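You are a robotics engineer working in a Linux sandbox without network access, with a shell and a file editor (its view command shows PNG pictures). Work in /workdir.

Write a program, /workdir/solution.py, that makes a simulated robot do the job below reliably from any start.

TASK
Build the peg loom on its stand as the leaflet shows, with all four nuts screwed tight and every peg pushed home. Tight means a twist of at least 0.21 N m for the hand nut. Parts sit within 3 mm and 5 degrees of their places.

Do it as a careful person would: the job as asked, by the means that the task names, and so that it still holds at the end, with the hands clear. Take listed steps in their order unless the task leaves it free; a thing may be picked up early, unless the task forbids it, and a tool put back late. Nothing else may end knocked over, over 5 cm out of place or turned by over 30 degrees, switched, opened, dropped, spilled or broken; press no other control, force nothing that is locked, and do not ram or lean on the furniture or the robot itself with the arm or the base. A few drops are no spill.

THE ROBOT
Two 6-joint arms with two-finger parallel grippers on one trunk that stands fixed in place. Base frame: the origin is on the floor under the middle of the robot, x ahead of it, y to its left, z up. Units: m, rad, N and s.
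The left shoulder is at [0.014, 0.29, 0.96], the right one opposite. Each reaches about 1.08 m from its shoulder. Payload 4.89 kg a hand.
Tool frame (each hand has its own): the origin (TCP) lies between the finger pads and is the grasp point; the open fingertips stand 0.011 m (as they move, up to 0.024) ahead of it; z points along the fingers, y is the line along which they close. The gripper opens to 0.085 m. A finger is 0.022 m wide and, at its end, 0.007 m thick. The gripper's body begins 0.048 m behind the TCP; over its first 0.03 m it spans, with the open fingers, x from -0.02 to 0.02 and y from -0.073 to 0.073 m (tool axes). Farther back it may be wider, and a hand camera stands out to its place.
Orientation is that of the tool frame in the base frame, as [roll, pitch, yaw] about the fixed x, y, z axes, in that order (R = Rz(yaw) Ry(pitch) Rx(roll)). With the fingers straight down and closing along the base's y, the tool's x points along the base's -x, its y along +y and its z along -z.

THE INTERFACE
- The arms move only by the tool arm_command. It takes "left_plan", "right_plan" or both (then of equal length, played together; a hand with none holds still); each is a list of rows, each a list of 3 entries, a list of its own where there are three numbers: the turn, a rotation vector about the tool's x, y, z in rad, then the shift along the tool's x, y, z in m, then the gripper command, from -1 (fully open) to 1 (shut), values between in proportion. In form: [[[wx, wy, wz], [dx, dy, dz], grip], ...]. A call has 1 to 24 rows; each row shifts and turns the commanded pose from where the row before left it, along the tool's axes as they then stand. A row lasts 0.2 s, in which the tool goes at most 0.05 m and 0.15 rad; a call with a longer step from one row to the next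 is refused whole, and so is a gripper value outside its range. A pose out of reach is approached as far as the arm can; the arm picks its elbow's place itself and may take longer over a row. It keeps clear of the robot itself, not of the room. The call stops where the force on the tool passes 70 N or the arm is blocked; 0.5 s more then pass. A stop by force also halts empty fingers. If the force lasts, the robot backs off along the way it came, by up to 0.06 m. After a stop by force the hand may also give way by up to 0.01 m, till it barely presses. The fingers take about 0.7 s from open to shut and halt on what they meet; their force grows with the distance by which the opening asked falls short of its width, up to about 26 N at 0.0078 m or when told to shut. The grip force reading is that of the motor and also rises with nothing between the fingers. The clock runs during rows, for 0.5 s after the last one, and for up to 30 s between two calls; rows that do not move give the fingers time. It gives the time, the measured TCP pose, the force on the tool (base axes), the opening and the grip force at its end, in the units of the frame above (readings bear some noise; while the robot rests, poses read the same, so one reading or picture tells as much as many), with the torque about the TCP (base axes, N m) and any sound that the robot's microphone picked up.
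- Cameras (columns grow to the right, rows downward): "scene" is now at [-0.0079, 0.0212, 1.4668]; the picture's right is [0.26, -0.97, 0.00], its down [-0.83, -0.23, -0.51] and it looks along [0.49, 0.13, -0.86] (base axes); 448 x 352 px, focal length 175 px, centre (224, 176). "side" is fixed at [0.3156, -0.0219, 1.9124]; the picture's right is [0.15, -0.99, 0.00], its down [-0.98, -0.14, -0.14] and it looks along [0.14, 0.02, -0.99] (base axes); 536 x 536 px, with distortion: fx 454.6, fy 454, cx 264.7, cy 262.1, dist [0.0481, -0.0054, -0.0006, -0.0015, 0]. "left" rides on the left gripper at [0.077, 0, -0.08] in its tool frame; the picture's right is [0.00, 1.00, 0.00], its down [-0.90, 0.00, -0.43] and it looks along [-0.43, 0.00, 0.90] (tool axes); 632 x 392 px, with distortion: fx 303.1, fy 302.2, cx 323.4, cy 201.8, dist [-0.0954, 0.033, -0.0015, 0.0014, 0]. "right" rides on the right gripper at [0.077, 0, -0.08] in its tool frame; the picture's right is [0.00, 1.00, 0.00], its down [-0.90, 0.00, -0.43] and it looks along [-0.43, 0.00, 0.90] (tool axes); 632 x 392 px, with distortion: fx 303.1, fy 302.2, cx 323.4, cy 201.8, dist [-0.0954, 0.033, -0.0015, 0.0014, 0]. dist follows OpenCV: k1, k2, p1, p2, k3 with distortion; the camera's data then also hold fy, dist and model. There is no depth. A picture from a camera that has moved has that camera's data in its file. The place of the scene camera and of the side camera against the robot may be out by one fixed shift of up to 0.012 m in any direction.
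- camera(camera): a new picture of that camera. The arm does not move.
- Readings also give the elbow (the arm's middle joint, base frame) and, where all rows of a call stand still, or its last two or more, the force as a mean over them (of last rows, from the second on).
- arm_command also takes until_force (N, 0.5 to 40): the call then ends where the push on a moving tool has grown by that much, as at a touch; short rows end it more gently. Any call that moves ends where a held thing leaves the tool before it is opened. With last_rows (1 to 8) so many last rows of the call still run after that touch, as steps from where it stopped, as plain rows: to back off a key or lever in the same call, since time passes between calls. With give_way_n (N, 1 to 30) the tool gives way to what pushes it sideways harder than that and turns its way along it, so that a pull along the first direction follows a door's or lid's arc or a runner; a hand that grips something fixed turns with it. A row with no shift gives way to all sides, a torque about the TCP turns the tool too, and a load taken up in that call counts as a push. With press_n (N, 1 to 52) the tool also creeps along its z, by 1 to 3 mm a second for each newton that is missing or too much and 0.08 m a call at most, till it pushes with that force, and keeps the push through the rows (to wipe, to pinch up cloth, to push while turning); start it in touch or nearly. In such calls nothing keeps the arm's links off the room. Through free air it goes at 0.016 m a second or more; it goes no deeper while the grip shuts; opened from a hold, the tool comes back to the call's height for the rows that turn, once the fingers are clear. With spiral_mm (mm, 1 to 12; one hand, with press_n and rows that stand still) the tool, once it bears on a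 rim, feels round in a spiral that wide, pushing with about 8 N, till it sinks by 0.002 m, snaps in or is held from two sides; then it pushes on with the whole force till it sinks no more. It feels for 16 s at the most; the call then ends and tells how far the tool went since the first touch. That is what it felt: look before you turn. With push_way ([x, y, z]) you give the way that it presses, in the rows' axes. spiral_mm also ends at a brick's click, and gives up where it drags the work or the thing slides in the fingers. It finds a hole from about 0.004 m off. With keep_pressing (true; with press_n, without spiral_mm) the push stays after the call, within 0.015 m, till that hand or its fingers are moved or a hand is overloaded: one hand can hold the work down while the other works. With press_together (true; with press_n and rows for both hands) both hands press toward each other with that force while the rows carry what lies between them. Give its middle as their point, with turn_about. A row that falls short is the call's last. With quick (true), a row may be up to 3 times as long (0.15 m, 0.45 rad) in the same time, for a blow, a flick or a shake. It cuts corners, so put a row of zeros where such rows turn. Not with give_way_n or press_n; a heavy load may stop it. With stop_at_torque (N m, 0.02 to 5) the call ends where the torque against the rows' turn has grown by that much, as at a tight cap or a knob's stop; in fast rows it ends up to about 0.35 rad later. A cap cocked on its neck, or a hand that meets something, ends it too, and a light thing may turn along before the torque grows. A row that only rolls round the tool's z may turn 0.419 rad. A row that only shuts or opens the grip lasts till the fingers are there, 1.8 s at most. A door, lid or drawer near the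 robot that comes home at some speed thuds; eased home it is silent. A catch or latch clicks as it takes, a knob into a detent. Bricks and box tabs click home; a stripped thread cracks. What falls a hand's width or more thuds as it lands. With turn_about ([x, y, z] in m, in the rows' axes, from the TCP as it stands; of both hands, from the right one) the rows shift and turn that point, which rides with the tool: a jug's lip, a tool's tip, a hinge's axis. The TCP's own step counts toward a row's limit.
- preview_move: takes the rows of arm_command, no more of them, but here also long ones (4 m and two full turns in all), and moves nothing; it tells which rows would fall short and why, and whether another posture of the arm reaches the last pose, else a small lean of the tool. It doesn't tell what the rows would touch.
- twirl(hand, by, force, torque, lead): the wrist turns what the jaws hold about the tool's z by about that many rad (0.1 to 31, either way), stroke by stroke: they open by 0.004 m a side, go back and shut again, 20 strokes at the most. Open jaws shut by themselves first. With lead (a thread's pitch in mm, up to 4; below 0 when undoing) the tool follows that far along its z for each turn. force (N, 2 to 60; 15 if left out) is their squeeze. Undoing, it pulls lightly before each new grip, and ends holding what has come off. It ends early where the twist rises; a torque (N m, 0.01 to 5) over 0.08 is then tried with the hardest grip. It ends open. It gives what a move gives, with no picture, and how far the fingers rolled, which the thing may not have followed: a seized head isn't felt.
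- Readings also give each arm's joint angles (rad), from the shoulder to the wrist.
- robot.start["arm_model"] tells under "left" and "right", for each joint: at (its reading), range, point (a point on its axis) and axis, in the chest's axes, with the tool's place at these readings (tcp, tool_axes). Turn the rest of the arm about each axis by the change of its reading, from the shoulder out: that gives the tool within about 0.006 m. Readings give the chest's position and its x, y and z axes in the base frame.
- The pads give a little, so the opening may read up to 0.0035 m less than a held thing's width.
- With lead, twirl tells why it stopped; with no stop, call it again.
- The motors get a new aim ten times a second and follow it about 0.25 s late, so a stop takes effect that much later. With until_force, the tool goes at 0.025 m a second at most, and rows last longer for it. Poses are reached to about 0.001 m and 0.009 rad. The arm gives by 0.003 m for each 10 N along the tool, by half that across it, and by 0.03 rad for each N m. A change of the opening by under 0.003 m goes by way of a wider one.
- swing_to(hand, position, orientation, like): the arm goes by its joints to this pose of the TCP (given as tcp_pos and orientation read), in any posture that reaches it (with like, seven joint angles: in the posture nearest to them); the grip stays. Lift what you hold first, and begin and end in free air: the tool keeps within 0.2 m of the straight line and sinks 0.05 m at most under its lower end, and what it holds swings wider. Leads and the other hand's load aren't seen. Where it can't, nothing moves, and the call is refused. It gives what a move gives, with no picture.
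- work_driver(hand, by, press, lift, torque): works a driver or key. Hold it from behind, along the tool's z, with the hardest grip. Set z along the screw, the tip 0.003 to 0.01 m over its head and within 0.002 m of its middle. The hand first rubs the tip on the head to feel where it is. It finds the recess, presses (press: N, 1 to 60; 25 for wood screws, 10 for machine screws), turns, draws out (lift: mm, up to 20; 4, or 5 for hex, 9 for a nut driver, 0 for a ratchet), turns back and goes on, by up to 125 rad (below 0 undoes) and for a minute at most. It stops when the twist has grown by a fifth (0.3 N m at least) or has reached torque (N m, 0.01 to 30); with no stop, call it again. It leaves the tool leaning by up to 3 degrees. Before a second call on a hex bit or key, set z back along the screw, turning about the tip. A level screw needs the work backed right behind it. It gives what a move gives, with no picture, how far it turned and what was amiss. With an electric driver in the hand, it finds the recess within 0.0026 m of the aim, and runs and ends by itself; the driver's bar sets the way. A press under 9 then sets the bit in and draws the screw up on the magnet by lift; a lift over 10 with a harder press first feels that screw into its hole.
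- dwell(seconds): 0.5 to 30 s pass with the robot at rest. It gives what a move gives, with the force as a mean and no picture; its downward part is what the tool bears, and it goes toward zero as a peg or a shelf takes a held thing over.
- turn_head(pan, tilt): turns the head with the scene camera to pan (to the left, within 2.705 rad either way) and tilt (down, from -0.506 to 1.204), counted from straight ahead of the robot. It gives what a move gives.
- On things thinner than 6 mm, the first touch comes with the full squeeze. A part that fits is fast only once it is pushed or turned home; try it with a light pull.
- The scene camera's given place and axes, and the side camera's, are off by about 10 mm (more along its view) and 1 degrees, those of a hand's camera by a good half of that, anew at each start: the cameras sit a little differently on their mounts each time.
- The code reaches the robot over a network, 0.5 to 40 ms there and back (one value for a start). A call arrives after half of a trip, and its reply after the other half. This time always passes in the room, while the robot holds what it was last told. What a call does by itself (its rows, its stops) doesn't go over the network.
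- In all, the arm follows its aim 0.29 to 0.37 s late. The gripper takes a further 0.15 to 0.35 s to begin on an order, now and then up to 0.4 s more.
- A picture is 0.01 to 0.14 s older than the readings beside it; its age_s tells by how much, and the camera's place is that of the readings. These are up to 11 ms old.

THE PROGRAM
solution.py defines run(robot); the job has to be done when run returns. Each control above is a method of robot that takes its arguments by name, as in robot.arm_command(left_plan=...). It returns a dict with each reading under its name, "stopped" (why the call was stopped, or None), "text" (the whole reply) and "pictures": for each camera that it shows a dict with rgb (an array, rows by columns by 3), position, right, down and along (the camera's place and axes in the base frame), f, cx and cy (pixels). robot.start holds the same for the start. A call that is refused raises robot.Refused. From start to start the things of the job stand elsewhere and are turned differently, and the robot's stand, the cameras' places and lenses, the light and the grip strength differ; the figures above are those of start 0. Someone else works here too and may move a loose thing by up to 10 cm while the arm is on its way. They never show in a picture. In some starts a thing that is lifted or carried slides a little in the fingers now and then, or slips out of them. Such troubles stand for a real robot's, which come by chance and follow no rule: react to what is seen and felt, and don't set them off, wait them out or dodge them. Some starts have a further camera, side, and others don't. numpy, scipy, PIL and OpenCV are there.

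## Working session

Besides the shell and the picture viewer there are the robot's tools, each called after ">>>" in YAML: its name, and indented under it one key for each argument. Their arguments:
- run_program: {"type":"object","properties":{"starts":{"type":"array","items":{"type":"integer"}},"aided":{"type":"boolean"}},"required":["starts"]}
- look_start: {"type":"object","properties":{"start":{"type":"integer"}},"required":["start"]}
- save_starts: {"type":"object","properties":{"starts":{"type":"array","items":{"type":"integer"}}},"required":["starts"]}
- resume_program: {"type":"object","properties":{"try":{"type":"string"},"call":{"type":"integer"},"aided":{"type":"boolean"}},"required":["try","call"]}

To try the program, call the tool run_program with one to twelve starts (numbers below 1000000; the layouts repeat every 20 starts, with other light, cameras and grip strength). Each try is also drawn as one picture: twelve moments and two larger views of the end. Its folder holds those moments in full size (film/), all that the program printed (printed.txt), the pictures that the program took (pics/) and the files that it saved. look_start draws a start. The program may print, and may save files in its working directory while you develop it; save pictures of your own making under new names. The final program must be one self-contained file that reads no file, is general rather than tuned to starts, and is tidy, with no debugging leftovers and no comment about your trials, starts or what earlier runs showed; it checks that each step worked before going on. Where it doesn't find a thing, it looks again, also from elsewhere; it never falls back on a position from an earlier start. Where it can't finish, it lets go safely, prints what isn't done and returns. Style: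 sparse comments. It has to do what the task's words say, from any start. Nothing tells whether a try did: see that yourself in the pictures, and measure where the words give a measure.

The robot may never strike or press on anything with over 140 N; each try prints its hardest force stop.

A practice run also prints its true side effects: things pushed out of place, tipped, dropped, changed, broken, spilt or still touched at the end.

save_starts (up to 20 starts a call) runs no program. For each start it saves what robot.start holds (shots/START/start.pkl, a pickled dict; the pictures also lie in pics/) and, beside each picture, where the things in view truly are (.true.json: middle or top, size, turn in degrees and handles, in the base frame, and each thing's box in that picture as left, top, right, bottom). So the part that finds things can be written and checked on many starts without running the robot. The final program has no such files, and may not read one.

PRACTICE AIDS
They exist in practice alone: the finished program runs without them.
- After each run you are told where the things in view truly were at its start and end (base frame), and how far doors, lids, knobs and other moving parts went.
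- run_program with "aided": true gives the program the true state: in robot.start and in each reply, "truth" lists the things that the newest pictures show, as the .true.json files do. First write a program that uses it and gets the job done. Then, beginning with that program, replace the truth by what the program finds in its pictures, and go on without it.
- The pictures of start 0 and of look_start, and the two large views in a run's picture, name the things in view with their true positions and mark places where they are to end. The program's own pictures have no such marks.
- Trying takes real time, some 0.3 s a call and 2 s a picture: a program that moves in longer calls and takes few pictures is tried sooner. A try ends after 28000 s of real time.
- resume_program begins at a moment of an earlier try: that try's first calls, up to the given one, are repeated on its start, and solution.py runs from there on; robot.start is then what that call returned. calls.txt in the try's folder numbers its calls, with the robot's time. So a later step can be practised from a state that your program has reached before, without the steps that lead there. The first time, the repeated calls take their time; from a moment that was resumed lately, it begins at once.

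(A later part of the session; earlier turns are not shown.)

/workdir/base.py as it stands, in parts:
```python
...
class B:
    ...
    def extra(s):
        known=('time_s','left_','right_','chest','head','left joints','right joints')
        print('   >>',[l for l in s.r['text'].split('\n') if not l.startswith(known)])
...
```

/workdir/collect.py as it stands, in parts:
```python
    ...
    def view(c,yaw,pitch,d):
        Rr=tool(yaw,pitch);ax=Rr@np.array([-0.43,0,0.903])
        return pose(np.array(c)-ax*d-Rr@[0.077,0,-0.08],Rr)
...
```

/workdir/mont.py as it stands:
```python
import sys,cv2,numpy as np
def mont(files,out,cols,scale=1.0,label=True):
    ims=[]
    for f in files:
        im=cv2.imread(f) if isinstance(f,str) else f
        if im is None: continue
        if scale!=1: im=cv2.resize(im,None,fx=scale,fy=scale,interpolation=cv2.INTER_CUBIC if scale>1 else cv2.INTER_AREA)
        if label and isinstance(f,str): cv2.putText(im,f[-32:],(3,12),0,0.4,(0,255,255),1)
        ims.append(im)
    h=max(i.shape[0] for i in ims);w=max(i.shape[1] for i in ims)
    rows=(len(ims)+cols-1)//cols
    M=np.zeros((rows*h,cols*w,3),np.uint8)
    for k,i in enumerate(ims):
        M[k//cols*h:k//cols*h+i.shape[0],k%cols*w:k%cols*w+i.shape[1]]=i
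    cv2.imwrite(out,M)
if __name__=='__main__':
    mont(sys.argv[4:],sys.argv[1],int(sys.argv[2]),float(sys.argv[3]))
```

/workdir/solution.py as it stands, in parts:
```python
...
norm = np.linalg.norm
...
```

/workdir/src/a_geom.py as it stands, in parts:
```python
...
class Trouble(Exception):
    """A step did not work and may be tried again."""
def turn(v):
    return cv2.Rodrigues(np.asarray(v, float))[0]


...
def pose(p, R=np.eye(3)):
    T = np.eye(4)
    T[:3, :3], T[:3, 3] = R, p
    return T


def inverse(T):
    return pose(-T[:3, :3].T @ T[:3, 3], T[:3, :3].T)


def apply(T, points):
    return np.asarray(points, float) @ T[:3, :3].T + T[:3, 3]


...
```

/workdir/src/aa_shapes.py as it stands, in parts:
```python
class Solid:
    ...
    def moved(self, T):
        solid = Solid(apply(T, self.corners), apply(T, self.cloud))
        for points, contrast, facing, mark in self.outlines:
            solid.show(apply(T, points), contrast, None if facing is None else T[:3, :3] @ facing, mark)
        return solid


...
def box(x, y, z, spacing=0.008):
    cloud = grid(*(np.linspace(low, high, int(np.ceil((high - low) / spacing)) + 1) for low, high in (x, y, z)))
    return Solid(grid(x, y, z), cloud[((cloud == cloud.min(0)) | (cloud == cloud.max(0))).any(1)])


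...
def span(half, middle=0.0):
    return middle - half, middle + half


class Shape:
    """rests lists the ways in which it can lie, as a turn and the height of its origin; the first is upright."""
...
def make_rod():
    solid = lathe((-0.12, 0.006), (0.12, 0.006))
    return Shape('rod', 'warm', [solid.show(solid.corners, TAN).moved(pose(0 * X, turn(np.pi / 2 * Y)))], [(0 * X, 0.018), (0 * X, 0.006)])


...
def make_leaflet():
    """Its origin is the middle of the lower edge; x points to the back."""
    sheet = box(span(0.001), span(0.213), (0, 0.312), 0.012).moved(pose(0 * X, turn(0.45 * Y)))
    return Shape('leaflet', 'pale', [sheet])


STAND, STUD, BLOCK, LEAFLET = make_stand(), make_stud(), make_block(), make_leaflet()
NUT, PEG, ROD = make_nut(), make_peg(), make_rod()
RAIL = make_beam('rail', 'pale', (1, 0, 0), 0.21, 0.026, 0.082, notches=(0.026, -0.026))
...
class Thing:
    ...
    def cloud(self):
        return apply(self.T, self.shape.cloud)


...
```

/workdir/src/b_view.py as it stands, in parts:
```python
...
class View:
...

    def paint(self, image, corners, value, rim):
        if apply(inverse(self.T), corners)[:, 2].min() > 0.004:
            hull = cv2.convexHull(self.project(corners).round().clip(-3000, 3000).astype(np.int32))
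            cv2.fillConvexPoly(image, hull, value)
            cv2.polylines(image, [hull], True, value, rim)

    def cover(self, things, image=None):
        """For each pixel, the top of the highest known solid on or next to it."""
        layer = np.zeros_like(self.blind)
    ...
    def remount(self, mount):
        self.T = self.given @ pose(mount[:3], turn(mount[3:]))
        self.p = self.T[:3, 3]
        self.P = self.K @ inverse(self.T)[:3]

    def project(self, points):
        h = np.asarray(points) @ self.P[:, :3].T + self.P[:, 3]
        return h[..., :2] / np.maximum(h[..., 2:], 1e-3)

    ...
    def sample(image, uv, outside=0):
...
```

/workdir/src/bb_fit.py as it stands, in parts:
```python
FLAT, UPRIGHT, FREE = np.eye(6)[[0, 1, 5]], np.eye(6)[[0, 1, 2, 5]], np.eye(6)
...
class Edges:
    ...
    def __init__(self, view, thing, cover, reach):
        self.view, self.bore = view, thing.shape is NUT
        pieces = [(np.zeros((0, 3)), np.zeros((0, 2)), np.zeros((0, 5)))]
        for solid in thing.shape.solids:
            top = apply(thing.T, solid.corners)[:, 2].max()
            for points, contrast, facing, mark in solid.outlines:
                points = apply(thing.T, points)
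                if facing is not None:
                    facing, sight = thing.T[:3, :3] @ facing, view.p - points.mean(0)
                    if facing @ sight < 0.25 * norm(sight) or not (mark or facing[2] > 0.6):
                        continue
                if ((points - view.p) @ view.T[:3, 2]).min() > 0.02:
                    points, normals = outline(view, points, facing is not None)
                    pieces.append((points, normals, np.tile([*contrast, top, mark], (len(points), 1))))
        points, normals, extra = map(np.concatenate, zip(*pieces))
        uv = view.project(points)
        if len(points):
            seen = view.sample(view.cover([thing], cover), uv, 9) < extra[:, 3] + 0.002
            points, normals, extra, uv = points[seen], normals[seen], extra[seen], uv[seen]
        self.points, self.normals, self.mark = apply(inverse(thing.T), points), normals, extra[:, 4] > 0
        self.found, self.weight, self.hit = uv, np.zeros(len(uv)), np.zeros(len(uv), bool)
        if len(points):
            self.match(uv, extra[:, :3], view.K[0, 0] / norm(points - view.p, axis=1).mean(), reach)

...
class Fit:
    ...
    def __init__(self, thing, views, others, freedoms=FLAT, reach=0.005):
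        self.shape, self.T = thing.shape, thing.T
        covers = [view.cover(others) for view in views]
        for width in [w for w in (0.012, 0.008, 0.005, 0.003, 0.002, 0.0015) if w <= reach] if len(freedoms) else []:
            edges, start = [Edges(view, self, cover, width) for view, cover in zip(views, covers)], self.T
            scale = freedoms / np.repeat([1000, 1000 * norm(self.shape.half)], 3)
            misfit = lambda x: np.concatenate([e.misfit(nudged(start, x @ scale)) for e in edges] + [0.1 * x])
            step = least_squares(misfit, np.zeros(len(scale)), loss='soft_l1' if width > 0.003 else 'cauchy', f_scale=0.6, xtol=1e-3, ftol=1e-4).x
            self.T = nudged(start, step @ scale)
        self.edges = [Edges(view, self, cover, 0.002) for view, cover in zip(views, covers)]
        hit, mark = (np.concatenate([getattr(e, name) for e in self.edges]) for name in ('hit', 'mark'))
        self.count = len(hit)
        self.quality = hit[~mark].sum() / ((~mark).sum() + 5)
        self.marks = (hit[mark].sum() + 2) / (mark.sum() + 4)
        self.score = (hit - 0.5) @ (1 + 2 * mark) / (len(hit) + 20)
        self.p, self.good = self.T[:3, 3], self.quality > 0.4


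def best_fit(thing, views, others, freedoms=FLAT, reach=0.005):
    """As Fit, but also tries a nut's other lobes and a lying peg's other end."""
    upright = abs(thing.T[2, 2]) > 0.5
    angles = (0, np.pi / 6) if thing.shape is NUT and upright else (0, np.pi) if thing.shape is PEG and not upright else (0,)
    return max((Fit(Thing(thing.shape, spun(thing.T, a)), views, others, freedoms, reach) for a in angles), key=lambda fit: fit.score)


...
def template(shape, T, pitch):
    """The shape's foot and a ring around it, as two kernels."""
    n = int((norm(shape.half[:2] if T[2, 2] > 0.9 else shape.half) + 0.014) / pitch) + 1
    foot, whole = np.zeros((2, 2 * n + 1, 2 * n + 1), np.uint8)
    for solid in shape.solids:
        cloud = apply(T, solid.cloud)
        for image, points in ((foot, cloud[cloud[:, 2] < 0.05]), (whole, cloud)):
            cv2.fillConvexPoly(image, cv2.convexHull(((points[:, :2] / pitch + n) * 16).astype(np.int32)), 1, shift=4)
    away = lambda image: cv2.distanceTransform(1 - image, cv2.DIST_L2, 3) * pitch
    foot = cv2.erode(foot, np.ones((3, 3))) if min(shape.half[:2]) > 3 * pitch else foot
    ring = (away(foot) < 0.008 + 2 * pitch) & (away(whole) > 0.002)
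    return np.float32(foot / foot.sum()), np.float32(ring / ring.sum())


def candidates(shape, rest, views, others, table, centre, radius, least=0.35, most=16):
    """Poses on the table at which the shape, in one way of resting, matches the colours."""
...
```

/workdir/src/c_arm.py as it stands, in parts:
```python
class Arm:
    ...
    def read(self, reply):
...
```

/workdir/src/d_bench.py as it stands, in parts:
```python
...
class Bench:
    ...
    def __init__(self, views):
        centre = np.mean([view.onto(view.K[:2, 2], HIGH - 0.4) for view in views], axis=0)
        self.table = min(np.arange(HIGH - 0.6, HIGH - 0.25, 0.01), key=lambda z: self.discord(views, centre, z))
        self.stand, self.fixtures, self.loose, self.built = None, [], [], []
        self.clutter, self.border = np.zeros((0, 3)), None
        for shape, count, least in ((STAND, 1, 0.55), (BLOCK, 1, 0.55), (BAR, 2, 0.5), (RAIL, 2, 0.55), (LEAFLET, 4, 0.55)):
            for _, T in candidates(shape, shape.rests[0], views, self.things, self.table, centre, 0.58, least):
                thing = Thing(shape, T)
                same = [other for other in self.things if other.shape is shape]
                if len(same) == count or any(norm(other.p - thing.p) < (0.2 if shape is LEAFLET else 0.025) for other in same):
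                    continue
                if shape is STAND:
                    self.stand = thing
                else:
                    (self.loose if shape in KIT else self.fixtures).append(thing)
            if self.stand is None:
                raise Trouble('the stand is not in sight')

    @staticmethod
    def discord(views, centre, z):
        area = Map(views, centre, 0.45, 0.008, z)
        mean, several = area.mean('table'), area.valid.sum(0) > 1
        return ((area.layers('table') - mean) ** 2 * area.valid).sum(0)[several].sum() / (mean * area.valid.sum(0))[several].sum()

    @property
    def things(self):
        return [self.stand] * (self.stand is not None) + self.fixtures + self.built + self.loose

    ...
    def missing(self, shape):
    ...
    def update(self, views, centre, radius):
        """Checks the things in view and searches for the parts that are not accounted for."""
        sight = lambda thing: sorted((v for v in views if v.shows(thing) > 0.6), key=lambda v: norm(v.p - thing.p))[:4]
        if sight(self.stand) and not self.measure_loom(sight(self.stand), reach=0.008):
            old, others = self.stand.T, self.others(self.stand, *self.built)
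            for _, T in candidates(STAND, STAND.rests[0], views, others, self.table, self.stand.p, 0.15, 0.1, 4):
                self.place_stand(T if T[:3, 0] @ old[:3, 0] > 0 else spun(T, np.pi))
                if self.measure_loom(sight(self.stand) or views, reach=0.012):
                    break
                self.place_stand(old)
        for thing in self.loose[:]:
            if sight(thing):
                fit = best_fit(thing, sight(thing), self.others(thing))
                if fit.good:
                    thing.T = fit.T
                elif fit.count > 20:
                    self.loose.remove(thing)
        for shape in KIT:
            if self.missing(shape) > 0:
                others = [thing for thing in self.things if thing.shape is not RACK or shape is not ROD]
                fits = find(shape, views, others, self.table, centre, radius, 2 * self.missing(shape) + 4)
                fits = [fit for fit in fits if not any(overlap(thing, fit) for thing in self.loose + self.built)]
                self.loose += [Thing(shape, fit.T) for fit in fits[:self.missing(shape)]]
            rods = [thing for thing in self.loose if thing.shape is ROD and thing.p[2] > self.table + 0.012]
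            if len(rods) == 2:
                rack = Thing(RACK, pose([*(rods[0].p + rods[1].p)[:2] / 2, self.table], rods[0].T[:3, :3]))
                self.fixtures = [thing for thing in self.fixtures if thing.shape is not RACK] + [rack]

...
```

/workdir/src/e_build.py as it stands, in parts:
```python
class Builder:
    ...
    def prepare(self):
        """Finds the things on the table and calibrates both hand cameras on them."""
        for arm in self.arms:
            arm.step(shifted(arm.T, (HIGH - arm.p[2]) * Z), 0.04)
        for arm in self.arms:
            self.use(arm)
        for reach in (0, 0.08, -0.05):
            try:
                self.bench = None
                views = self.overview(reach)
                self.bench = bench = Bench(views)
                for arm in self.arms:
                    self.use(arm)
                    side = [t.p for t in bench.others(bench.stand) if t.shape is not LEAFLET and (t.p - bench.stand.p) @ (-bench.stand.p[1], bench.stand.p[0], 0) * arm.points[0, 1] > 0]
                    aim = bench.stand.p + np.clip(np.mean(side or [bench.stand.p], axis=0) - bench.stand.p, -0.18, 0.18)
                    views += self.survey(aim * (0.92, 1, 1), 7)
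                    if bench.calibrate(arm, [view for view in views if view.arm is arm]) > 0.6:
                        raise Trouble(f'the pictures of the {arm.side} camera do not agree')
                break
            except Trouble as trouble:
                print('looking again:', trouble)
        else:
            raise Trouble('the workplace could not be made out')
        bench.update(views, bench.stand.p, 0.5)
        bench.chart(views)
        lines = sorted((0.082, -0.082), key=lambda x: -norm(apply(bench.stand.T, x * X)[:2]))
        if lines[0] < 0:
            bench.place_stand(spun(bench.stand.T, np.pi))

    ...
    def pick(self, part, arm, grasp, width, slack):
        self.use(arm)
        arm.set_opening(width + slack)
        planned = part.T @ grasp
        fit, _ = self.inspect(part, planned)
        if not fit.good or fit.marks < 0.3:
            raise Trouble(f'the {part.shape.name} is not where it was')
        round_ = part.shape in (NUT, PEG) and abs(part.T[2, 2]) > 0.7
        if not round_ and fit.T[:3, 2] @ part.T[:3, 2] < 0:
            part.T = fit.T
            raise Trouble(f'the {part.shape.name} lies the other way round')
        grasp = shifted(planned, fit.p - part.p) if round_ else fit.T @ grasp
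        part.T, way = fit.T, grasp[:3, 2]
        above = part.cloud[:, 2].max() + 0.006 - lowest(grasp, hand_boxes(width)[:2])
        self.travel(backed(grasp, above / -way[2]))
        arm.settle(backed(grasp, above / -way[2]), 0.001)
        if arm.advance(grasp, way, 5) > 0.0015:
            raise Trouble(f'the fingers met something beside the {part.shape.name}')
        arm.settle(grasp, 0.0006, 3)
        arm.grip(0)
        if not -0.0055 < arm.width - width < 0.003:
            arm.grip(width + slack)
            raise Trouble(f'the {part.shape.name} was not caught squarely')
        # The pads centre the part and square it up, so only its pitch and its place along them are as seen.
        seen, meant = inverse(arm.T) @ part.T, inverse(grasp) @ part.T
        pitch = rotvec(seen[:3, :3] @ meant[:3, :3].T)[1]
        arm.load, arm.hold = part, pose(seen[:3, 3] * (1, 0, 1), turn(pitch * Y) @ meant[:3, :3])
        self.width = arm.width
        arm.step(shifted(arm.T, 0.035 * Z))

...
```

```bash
                self.set_upright(parts[0])
            return False
        self.place = part.p
        self.pick(part, *way)
        for _ in range(2):
            goal = self.aim(seat)
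            if self.insert(goal):
                break
        else:
            raise Trouble(f'the {shape.name} does not go in')
        self.release()
        part.T = goal @ self.arm.hold
        fit, view = self.inspect(part, pose(goal[:3, 3], self.arm.R))
        self.note('seated', fit, fit.p - part.p)
        if not fit.good or norm(fit.p - part.p) > 0.0025:
            raise Trouble(f'the {shape.name} is not in its place')
        part.T = fit.T
        bench.loose.remove(part)
        part.seat = seat
        bench.built.append(part)
        bench.measure_loom([view])
        return True

    def recover(self, shape):
        arm = self.arm
        if self.holding():
            arm.step(shifted(arm.T, 0.04 * Z))
            self.set_down(self.bench.spots(arm.load, [turn(a * Z) @ (np.eye(3) if arm.load.upright else arm.load.T[:3, :3]) for a in np.arange(4) * np.pi / 4])[:200:8])
            self.place = arm.p
        else:
            if arm.load:
                self.place = arm.p
                self.bench.loose.remove(arm.load)
                arm.load = None
            arm.step(backed(arm.T, 0.05))
        self.search(shape, self.place)

    def build(self):
        self.prepare()
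        for shape, seat in STEPS:
            self.place = self.bench.stand.p
            for _ in range(8):
                try:
                    if self.install(shape, seat):
                        break
                except Trouble as trouble:
                    print('trying again:', trouble)
                    self.recover(shape)
            else:
                raise Trouble(f'gave up on a {shape.name}')
        self.travel(self.arm.park)


def run(robot):
    try:
        Builder(robot).build()
    except Trouble as trouble:
        print('not finished:', trouble)
E
cat >> src/aa_shapes.py <<'E'


KIT = {RAIL: 2, BAR: 2, ROD: 2, NUT: 4, PEG: 10}
ENTRY = {RAIL: 0.045, BAR: 0.027, NUT: 0.009, ROD: 0.009, PEG: 0.013}
PITCH, TORQUE = 0.00125, 0.33
ACROSS = turn(np.pi / 2 * Z)
STEPS = ([(RAIL, pose([0, y, 0.029])) for y in (0.1, -0.1)] + [(BAR, pose([x, 0, 0.047], ACROSS)) for x in (0.082, -0.082)]
         + [(NUT, pose([x, y, 0.065])) for x, y in STUDS] + [(ROD, pose([x, 0, 0.035], ACROSS)) for x in (0.026, -0.026)]
         + [(PEG, pose([x, y, 0.0625])) for x in (0.082, -0.082) for y in PEG_HOLES])

HIGH = 1.15
CAMERA, GAZE = np.array([0.077, 0, -0.08]), np.array([-0.43, 0, 0.903])
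VANTAGES = ((0, 0.3, 0, 1.1), (1.3, 0.1, 0.05, 1), (-1.3, 0.1, -0.05, 1), (-1.3, 0.35, 0.08, 0.9), (0, -0.2, -0.08, 0.9), (0, 0.1, 0.07, 0.7),
            (1.3, 0.35, -0.08, 0.9), (0.6, 0, 0, 1.2), (-0.6, 0, 0, 1.2), (0, -0.3, 0.08, 1.1), (2.4, 0.5, 0, 1), (-2.4, 0.5, 0, 1))
E
python - <<'E'
s=open('/workdir/src/e_build.py').read()
s=s.replace("""            T = pose(part.p + offset * axis, tool(yaw, pitch))
            T = shifted(backed(T, pads[0, 1, 2] - 0.0045), -0.006 * np.sign(pitch) * (abs(pitch) > 0.55) * -T[:3, 0] * -1 * 0)
""","""            T = pose(part.p + offset * axis, tool(yaw, pitch)) @ pose((0.011 * np.sin(pitch), 0, 0.003 - pads[0, 1, 2]))
""")
open('/workdir/src/e_build.py','w').write(s)
s=open('/workdir/src/bb_fit.py').read()
s=s.replace("radius, rests=None, most=16):","radius, most):").replace("shape.rests[:rests]","shape.rests")
open('/workdir/src/bb_fit.py','w').write(s)
E
cat > t1.py <<'E'
from dev import *
for d in DIRS[int(sys.argv[1]):int(sys.argv[2])]:
    V,T,A=load(d,False);W=[v for v in V if v.tag=='over'];t0=time.time()
    b=Bench(W);t1=time.time();z0=b.table
    e=[b.calibrate(A[s],[v for v in V if v.side==s and v.tag in('over','cal')]) for s in A];t2=time.time()
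    W=[v for v in V if v.tag in('over','cal')]
    b.update(W,b.stand.p,0.5);t3=time.time();b.chart(W);t4=time.time()
    print(d[-7:],'z %.3f %.4f'%(z0,b.table),np.round(e,2),'t %.0f %.0f %.0f %.0f'%(t1-t0,t2-t1,t3-t2,t4-t3),{s.name:b.missing(s) for s in KIT if b.missing(s)},[t.shape.name for t in b.loose if not t.upright],[t.shape.name for t in b.fixtures])
    cv2.imwrite('v/m%s.png'%d[-2:],plot(b,W))
E
cat >> dev.py <<'E'
def plot(b,W,res=0.0025):
    m=Map(W,b.stand.p+[0,0.1,0],0.55,res,b.table+0.01)
    im=sum(v.sample(v.rgb,uv)*ok[...,None] for v,uv,ok in zip(W,m.uv,m.valid))/np.maximum(m.valid.sum(0),1)[...,None]
    im=im[:,:,::-1].astype(np.uint8).copy();px=lambda P:((np.asarray(P)[:,:2]-m.points[0,0,:2])/res).round().astype(np.int32)
    for t in b.things:
        for s in t.shape.solids: cv2.polylines(im,[cv2.convexHull(px(apply(t.T,s.corners)))],True,(0,0,255) if t in b.loose and t.upright else (255,0,255) if t in b.loose else (255,0,0),1)
    for p in px(b.clutter): cv2.circle(im,tuple(map(int,p)),0,(0,255,255))
    if b.border is not None: cv2.polylines(im,[px(b.border[:,0])],True,(0,255,255),1)
    return im.transpose(1,0,2)[::-1,::-1].copy()
E
export OMP_NUM_THREADS=1 OPENBLAS_NUM_THREADS=1; python t1.py 0 6 > /tmp/o1 2>&1 & sleep 2; python t1.py 6 12 > /tmp/o2 2>&1; wait; cat /tmp/o1 /tmp/o2; python mont.py v/a.png 4 1 v/m??.png
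```

```text
Traceback (most recent call last):
  File "/workdir/t1.py", line 7, in <module>
    b.update(W,b.stand.p,0.5);t3=time.time();b.chart(W);t4=time.time()
                                             ~~~~~~~^^^
  File "/workdir/full.py", line 775, in chart
    self.border = cv2.convexHull(area.points[top][:, :2])
                  ~~~~~~~~~~~~~~^^^^^^^^^^^^^^^^^^^^^^^^^
cv2.error: OpenCV(4.12.0) /io/opencv/modules/imgproc/src/convhull.cpp:143: error: (-215:Assertion failed) total >= 0 && (depth == CV_32F || depth == CV_32S) in function 'convexHull'

Traceback (most recent call last):
  File "/workdir/t1.py", line 7, in <module>
    b.update(W,b.stand.p,0.5);t3=time.time();b.chart(W);t4=time.time()
                                             ~~~~~~~^^^
  File "/workdir/full.py", line 775, in chart
    self.border = cv2.convexHull(area.points[top][:, :2])
                  ~~~~~~~~~~~~~~^^^^^^^^^^^^^^^^^^^^^^^^^
cv2.error: OpenCV(4.12.0) /io/opencv/modules/imgproc/src/convhull.cpp:143: error: (-215:Assertion failed) total >= 0 && (depth == CV_32F || depth == CV_32S) in function 'convexHull'
[ WARN:0@0.019] global loadsave.cpp:275 findDecoder imread_('v/m??.png'): can't open/read file: check file path/integrity
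Traceback (most recent call last):
  File "/workdir/mont.py", line 17, in <module>
    mont(sys.argv[4:],sys.argv[1],int(sys.argv[2]),float(sys.argv[3]))
    ~~~~^^^^^^^^^^^^^^^^^^^^^^^^^^^^^^^^^^^^^^^^^^^^^^^^^^^^^^^^^^^^^^
  File "/workdir/mont.py", line 10, in mont
    h=max(i.shape[0] for i in ims);w=max(i.shape[1] for i in ims)
ValueError: max() iterable argument is empty
```

```bash
cd /workdir && sed -i 's/cv2.convexHull(area.points\[top\]\[:, :2\])/cv2.convexHull(area.points[top][:, :2].copy())/' src/d_bench.py; export OMP_NUM_THREADS=1 OPENBLAS_NUM_THREADS=1; python t1.py 0 6 > /tmp/o1 2>&1 & sleep 2; cd /workdir; python t1.py 6 12 > /tmp/o2 2>&1; wait; cat /tmp/o1 /tmp/o2; python mont.py v/a.png 4 1 v/m??.png; wc -l full.py
```

```text
start15 z 0.740 0.7395 [0.23 0.26] t 12 20 43 0 {} [] ['block', 'leaflet', 'leaflet', 'leaflet', 'leaflet', 'rack']
_start7 z 0.750 0.7393 [0.24 0.21] t 14 18 41 0 {} ['peg'] ['block', 'leaflet', 'leaflet', 'rack']
start21 z 0.780 0.7395 [0.26 0.24] t 14 7 62 0 {} ['rail', 'rail'] ['block', 'leaflet', 'leaflet', 'rack']
start22 z 0.750 0.7392 [0.24 0.27] t 14 16 41 0 {} [] ['block', 'leaflet', 'leaflet', 'rack']
start24 z 0.760 0.7384 [0.41 0.32] t 15 16 36 0 {} [] ['block', 'leaflet', 'leaflet', 'rack']
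start26 z 0.760 0.7391 [0.38 0.25] t 9 11 23 0 {} ['peg'] ['block', 'leaflet', 'leaflet', 'rack']
start29 z 0.740 0.7381 [0.34 0.26] t 11 16 42 0 {} ['peg'] ['block', 'leaflet', 'leaflet', 'rack']
start31 z 0.750 0.7394 [0.22 0.22] t 14 19 39 0 {} [] ['block', 'leaflet', 'leaflet', 'rack']
start33 z 0.760 0.7380 [0.31 0.29] t 15 15 51 0 {} [] ['block', 'leaflet', 'leaflet', 'leaflet', 'leaflet', 'rack']
start34 z 0.760 0.7396 [0.21 0.24] t 15 17 40 0 {} ['peg'] ['block', 'leaflet', 'leaflet', 'leaflet', 'leaflet']
start37 z 0.740 0.7392 [0.32 0.28] t 14 15 48 0 {} ['rail', 'rail'] ['block', 'leaflet', 'leaflet', 'leaflet', 'rack']
start38 z 0.760 0.7382 [0.29 0.26] t 9 9 23 0 {} ['peg'] ['block', 'leaflet', 'leaflet', 'leaflet', 'rack']
1245 full.py
```

View /workdir/v/a.png

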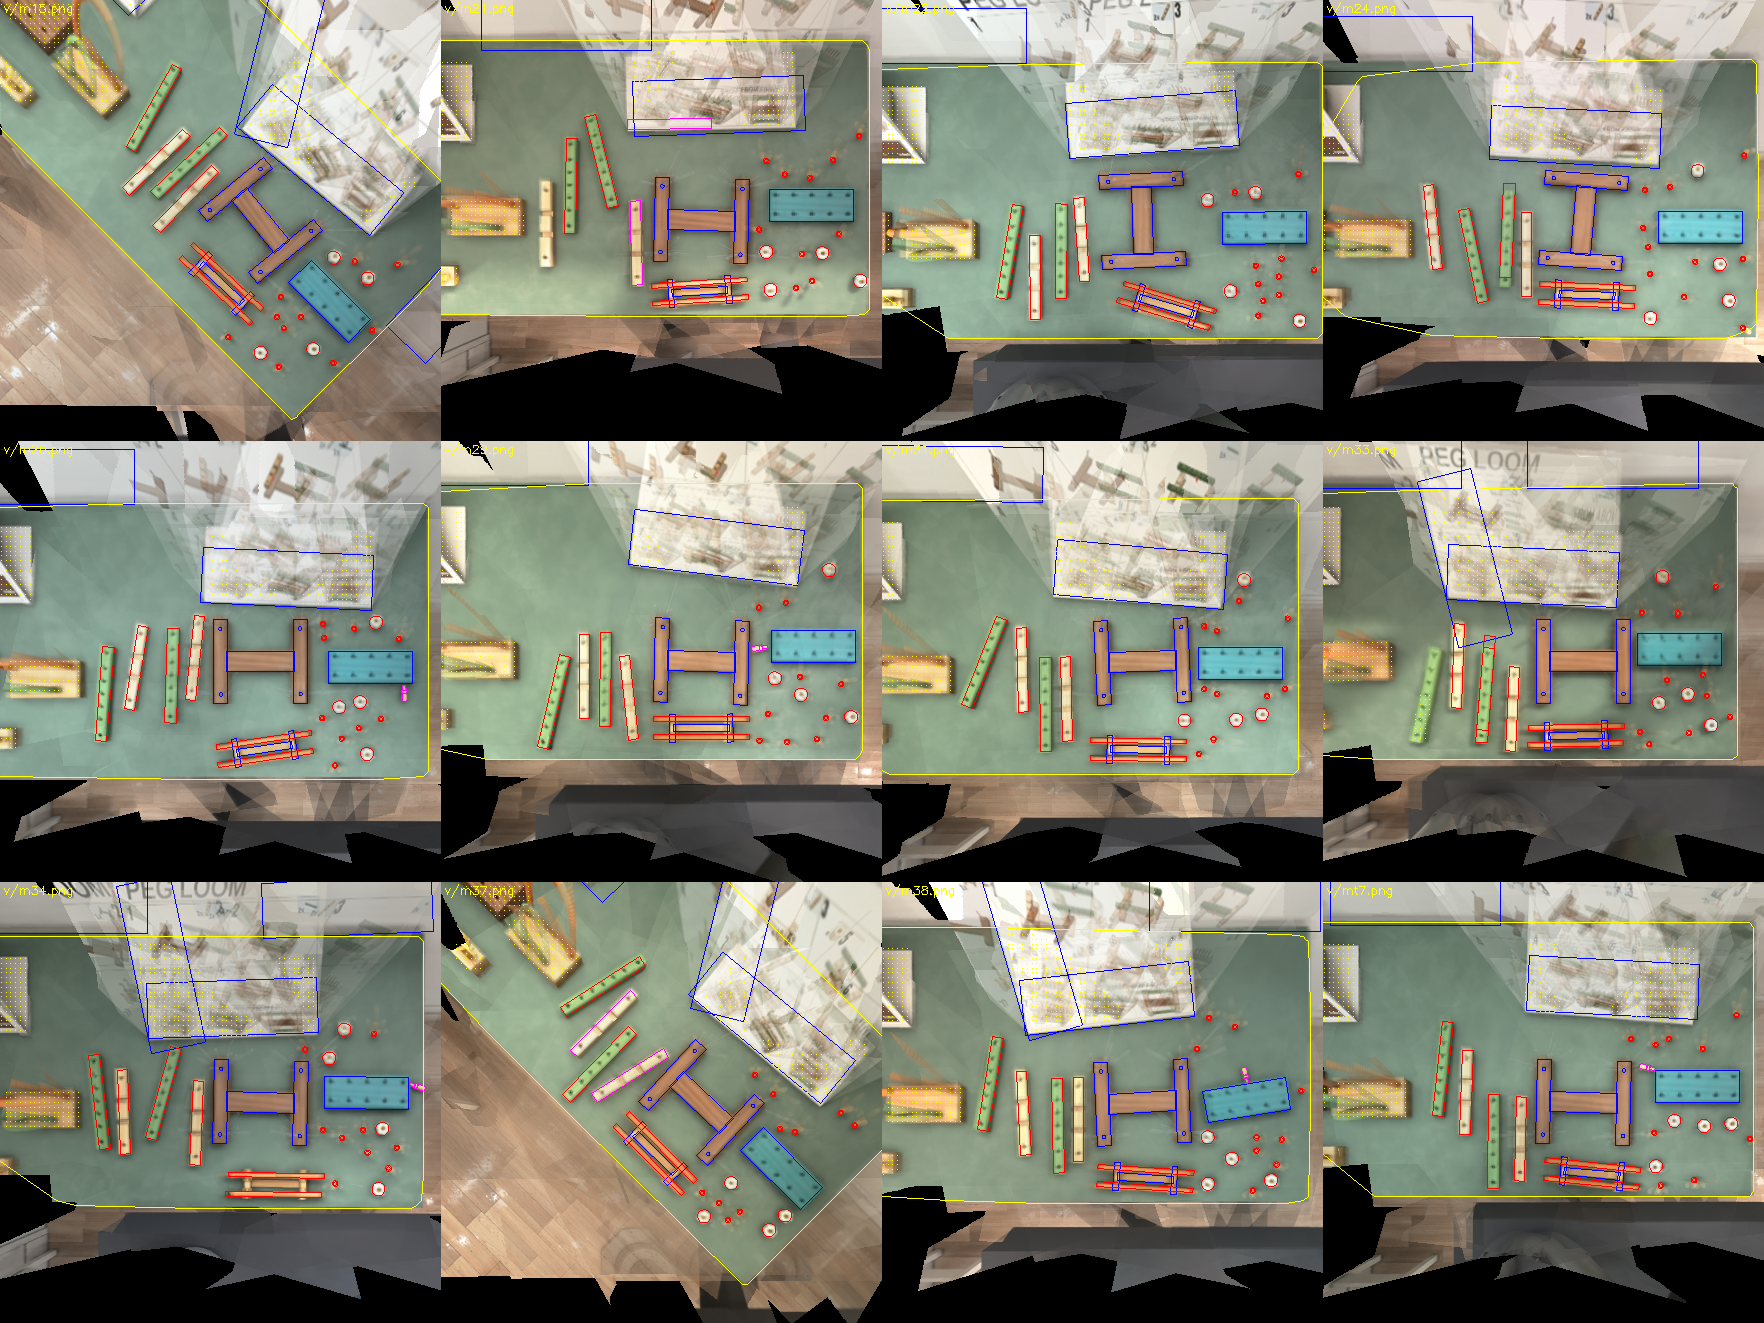

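```bash
cd /workdir && python - <<'E'
def sub(f,*pairs):
    s=open(f).read()
    for a,b in pairs:
        assert a in s,(f,a)
        s=s.replace(a,b)
    open(f,'w').write(s)
open('/workdir/ed.py','w').write('''def sub(f,*pairs):
    f='/workdir/src/'+f
    s=open(f).read()
    for a,b in pairs:
        assert a in s,(f,a)
        s=s.replace(a,b)
    open(f,'w').write(s)
''')
sub('src/b_view.py',
('''    def paint(self, image, corners, value, rim):
        if apply(inverse(self.T), corners)[:, 2].min() > 0.004:
            hull = cv2.convexHull(self.project(corners).round().clip(-3000, 3000).astype(np.int32))
''','''    def paint(self, image, corners, value, rim):
        corners = corners[(corners - self.p) @ self.T[:3, 2] > 0.004]
        if len(corners):
            hull = cv2.convexHull(self.project(corners).round().clip(-20000, 20000).astype(np.int32))
'''),
("h = np.asarray(points) @ self.P[:, :3].T + self.P[:, 3]","h = (np.reshape(points, (-1, 3)) @ self.P[:, :3].T + self.P[:, 3]).reshape(np.shape(points))"))
sub('src/aa_shapes.py',
("""    sheet = box(span(0.001), span(0.213), (0, 0.312), 0.012).moved(pose(0 * X, turn(0.45 * Y)))
    return Shape('leaflet', 'pale', [sheet])
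""","""    strips = [box((0, 0), span(0.213), (z, z + 0.052), 0.011).moved(pose(0 * X, turn(0.45 * Y))) for z in np.arange(6) * 0.052]
    return Shape('leaflet', 'pale', strips)
"""),
("[(0 * X, 0.018), (0 * X, 0.006)]","[(0 * X, 0.014)]"))
sub('src/bb_fit.py',
("not (mark or facing[2] > 0.6)","not (facing[2] > 0.6 or mark and len(points) > 4)"),
("""            seen = view.sample(view.cover([thing], cover), uv, 9) < extra[:, 3] + 0.002
""","""            seen = view.sample(view.cover([thing], cover), uv, 9) < extra[:, 3] + 0.002
            on_edge = (np.abs(apply(inverse(thing.T), points)) > thing.shape.half - 1e-5).sum(1) > 1
            seen &= ~(on_edge & (extra[:, 4] > 0))
"""),
("""            cv2.fillConvexPoly(image, cv2.convexHull(((points[:, :2] / pitch + n) * 16).astype(np.int32)), 1, shift=4)
""","""            if len(points):
                cv2.fillConvexPoly(image, cv2.convexHull(((points[:, :2] / pitch + n) * 16).astype(np.int32)), 1, shift=4)
"""),
("self.p, self.good = self.T[:3, 3], self.quality > 0.4","self.p = self.T[:3, 3]\n        self.good = self.quality > (0.55 if self.shape.half[0] > 0.1 else 0.4) and self.marks > 0.35"),
("""    upright = abs(thing.T[2, 2]) > 0.5
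""","""    upright = abs(thing.T[2, 2]) > 0.5
    freedoms = UPRIGHT if thing.shape is ROD and freedoms is FLAT else freedoms
"""))
sub('src/d_bench.py',
("""(RAIL, 2, 0.55), (LEAFLET, 4, 0.55)):""","(RAIL, 2, 0.55)):"),
("< (0.2 if shape is LEAFLET else 0.025) for","< 0.025 for"),
("""                raise Trouble('the stand is not in sight')
""","""                raise Trouble('the stand is not in sight')
        self.find_leaflets(views)

    def find_leaflets(self, views):
        \"\"\"Takes every pale upright sheet that faces the stand for a leaflet; the foot of a wall may count too.\"\"\"
        self.fixtures, sheets = [thing for thing in self.fixtures if thing.shape is not LEAFLET], []
        for _, T in candidates(LEAFLET, np.eye(4), views, self.things, self.table, self.stand.p, 0.4, 0.5, 40):
            if apply(inverse(T), self.stand.p)[0] < -0.1 and all(norm(sheet.p - T[:3, 3]) > 0.15 for sheet in sheets):
                sheets.append(Thing(LEAFLET, T))
        self.fixtures += sheets[:4]
"""),
("""                self.loose += [Thing(shape, fit.T) for fit in fits[:self.missing(shape)]]
""","""                for fit in fits[:self.missing(shape)]:
                    self.loose.append(Thing(shape, fit.T))
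                    self.clutter = self.clutter[cKDTree(self.loose[-1].cloud[:, :2]).query(self.clutter[:, :2])[0] > 0.02]
"""))
sub('src/e_build.py',("        bench.update(views, bench.stand.p, 0.5)\n","        bench.find_leaflets(views)\n        bench.update(views, bench.stand.p, 0.5)\n"),
("not fit.good or fit.marks < 0.3","not fit.good"))
E
sed -i 's/    b.update(W,b.stand.p,0.5)/    b.find_leaflets(W);b.update(W,b.stand.p,0.5)/; s/\[t.shape.name for t in b.fixtures\])/[t.shape.name[0] for t in b.fixtures],[round(t.p[2]-b.table,4).item() for t in b.loose if t.shape is ROD])/' t1.py
export OMP_NUM_THREADS=1 OPENBLAS_NUM_THREADS=1; python -m cProfile -s cumtime t1.py 2 3 | head -50 | cut -c1-150
```

```text
start21 z 0.780 0.7395 [0.26 0.24] t 10 6 57 0 {} [] ['b', 'l', 'l', 'l', 'l', 'r'] [0.0224, 0.0226]
         10017636 function calls (9982245 primitive calls) in 76.253 seconds

   Ordered by: cumulative time

   ncalls  tottime  percall  cumtime  percall filename:lineno(function)
    529/1    0.007    0.000   76.260   76.260 {built-in method builtins.exec}
        1    0.002    0.002   76.260   76.260 t1.py:1(<module>)
        1    0.006    0.006   52.806   52.806 full.py:810(update)
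        5    0.007    0.001   52.613   10.523 full.py:537(find)
      272    0.149    0.001   39.467    0.145 full.py:426(__init__)
16042/4157    0.013    0.000   34.764    0.008 {built-in method builtins.max}
      156    0.002    0.000   34.761    0.223 full.py:445(best_fit)
      348    0.007    0.000   34.758    0.100 full.py:450(<genexpr>)
       20    0.919    0.046   31.795    1.590 full.py:485(candidates)
      986    0.270    0.000   23.282    0.024 {built-in method builtins.sum}
     2895    0.027    0.000   22.865    0.008 full.py:498(<genexpr>)
     1930   22.838    0.012   22.838    0.012 {filter2D}
     1091    0.033    0.000   18.181    0.017 _util.py:684(inner)
     1091    0.106    0.000   18.143    0.017 least_squares.py:266(least_squares)
     4910    1.543    0.000   17.543    0.004 full.py:368(__init__)
     1091    0.022    0.000   15.058    0.014 trf.py:113(trf)
     1091    0.360    0.000   15.017    0.014 trf.py:415(trf_no_bounds)
    24270    0.093    0.000   11.207    0.000 _differentiable_functions.py:413(__call__)
    24270    0.050    0.000   11.049    0.000 least_squares.py:262(__call__)
     5683    0.295    0.000   10.472    0.002 _numdiff.py:278(approx_derivative)
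        1    0.000    0.000   10.425   10.425 full.py:730(__init__)
     6472    2.063    0.000   10.184    0.002 full.py:311(cover)
    23653    0.766    0.000   10.085    0.000 full.py:432(<lambda>)
     5683    0.281    0.000    9.161    0.002 _numdiff.py:663(_dense_difference)
     5683    0.026    0.000    9.039    0.002 _differentiable_functions.py:739(jac)
     5683    0.040    0.000    8.887    0.002 _differentiable_functions.py:702(_update_jac)
     4592    0.092    0.000    8.818    0.002 _differentiable_functions.py:438(__call__)
   184420    7.267    0.000    8.724    0.000 full.py:323(project)
    18363    0.148    0.000    8.715    0.000 _numdiff.py:871(__call__)
        2    0.000    0.000    8.254    4.127 full.py:749(find_leaflets)
    97728    1.332    0.000    6.410    0.000 full.py:419(misfit)
    61986    1.446    0.000    5.829    0.000 full.py:304(paint)
        2    0.000    0.000    5.739    2.869 full.py:776(calibrate)
        2    0.003    0.001    5.738    2.869 full.py:506(calibrate)
       57    0.078    0.001    5.394    0.095 full.py:456(__init__)
    16444    1.675    0.000    4.806    0.000 full.py:350(outline)
     4116    1.470    0.000    3.697    0.001 full.py:394(match)
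    92841    0.893    0.000    3.535    0.000 full.py:346(nudged)
    11590    0.030    0.000    3.076    0.000 _differentiable_functions.py:696(_update_fun)
    18452    0.148    0.000    2.971    0.000 full.py:336(sample)
     5907    0.024    0.000    2.897    0.000 _differentiable_functions.py:732(fun)
   217446    2.631    0.000    2.737    0.000 full.py:52(apply)
    18480    2.559    0.000    2.559    0.000 {remap}
     1091    0.082    0.000    2.545    0.002 _differentiable_functions.py:533(__init__)
```

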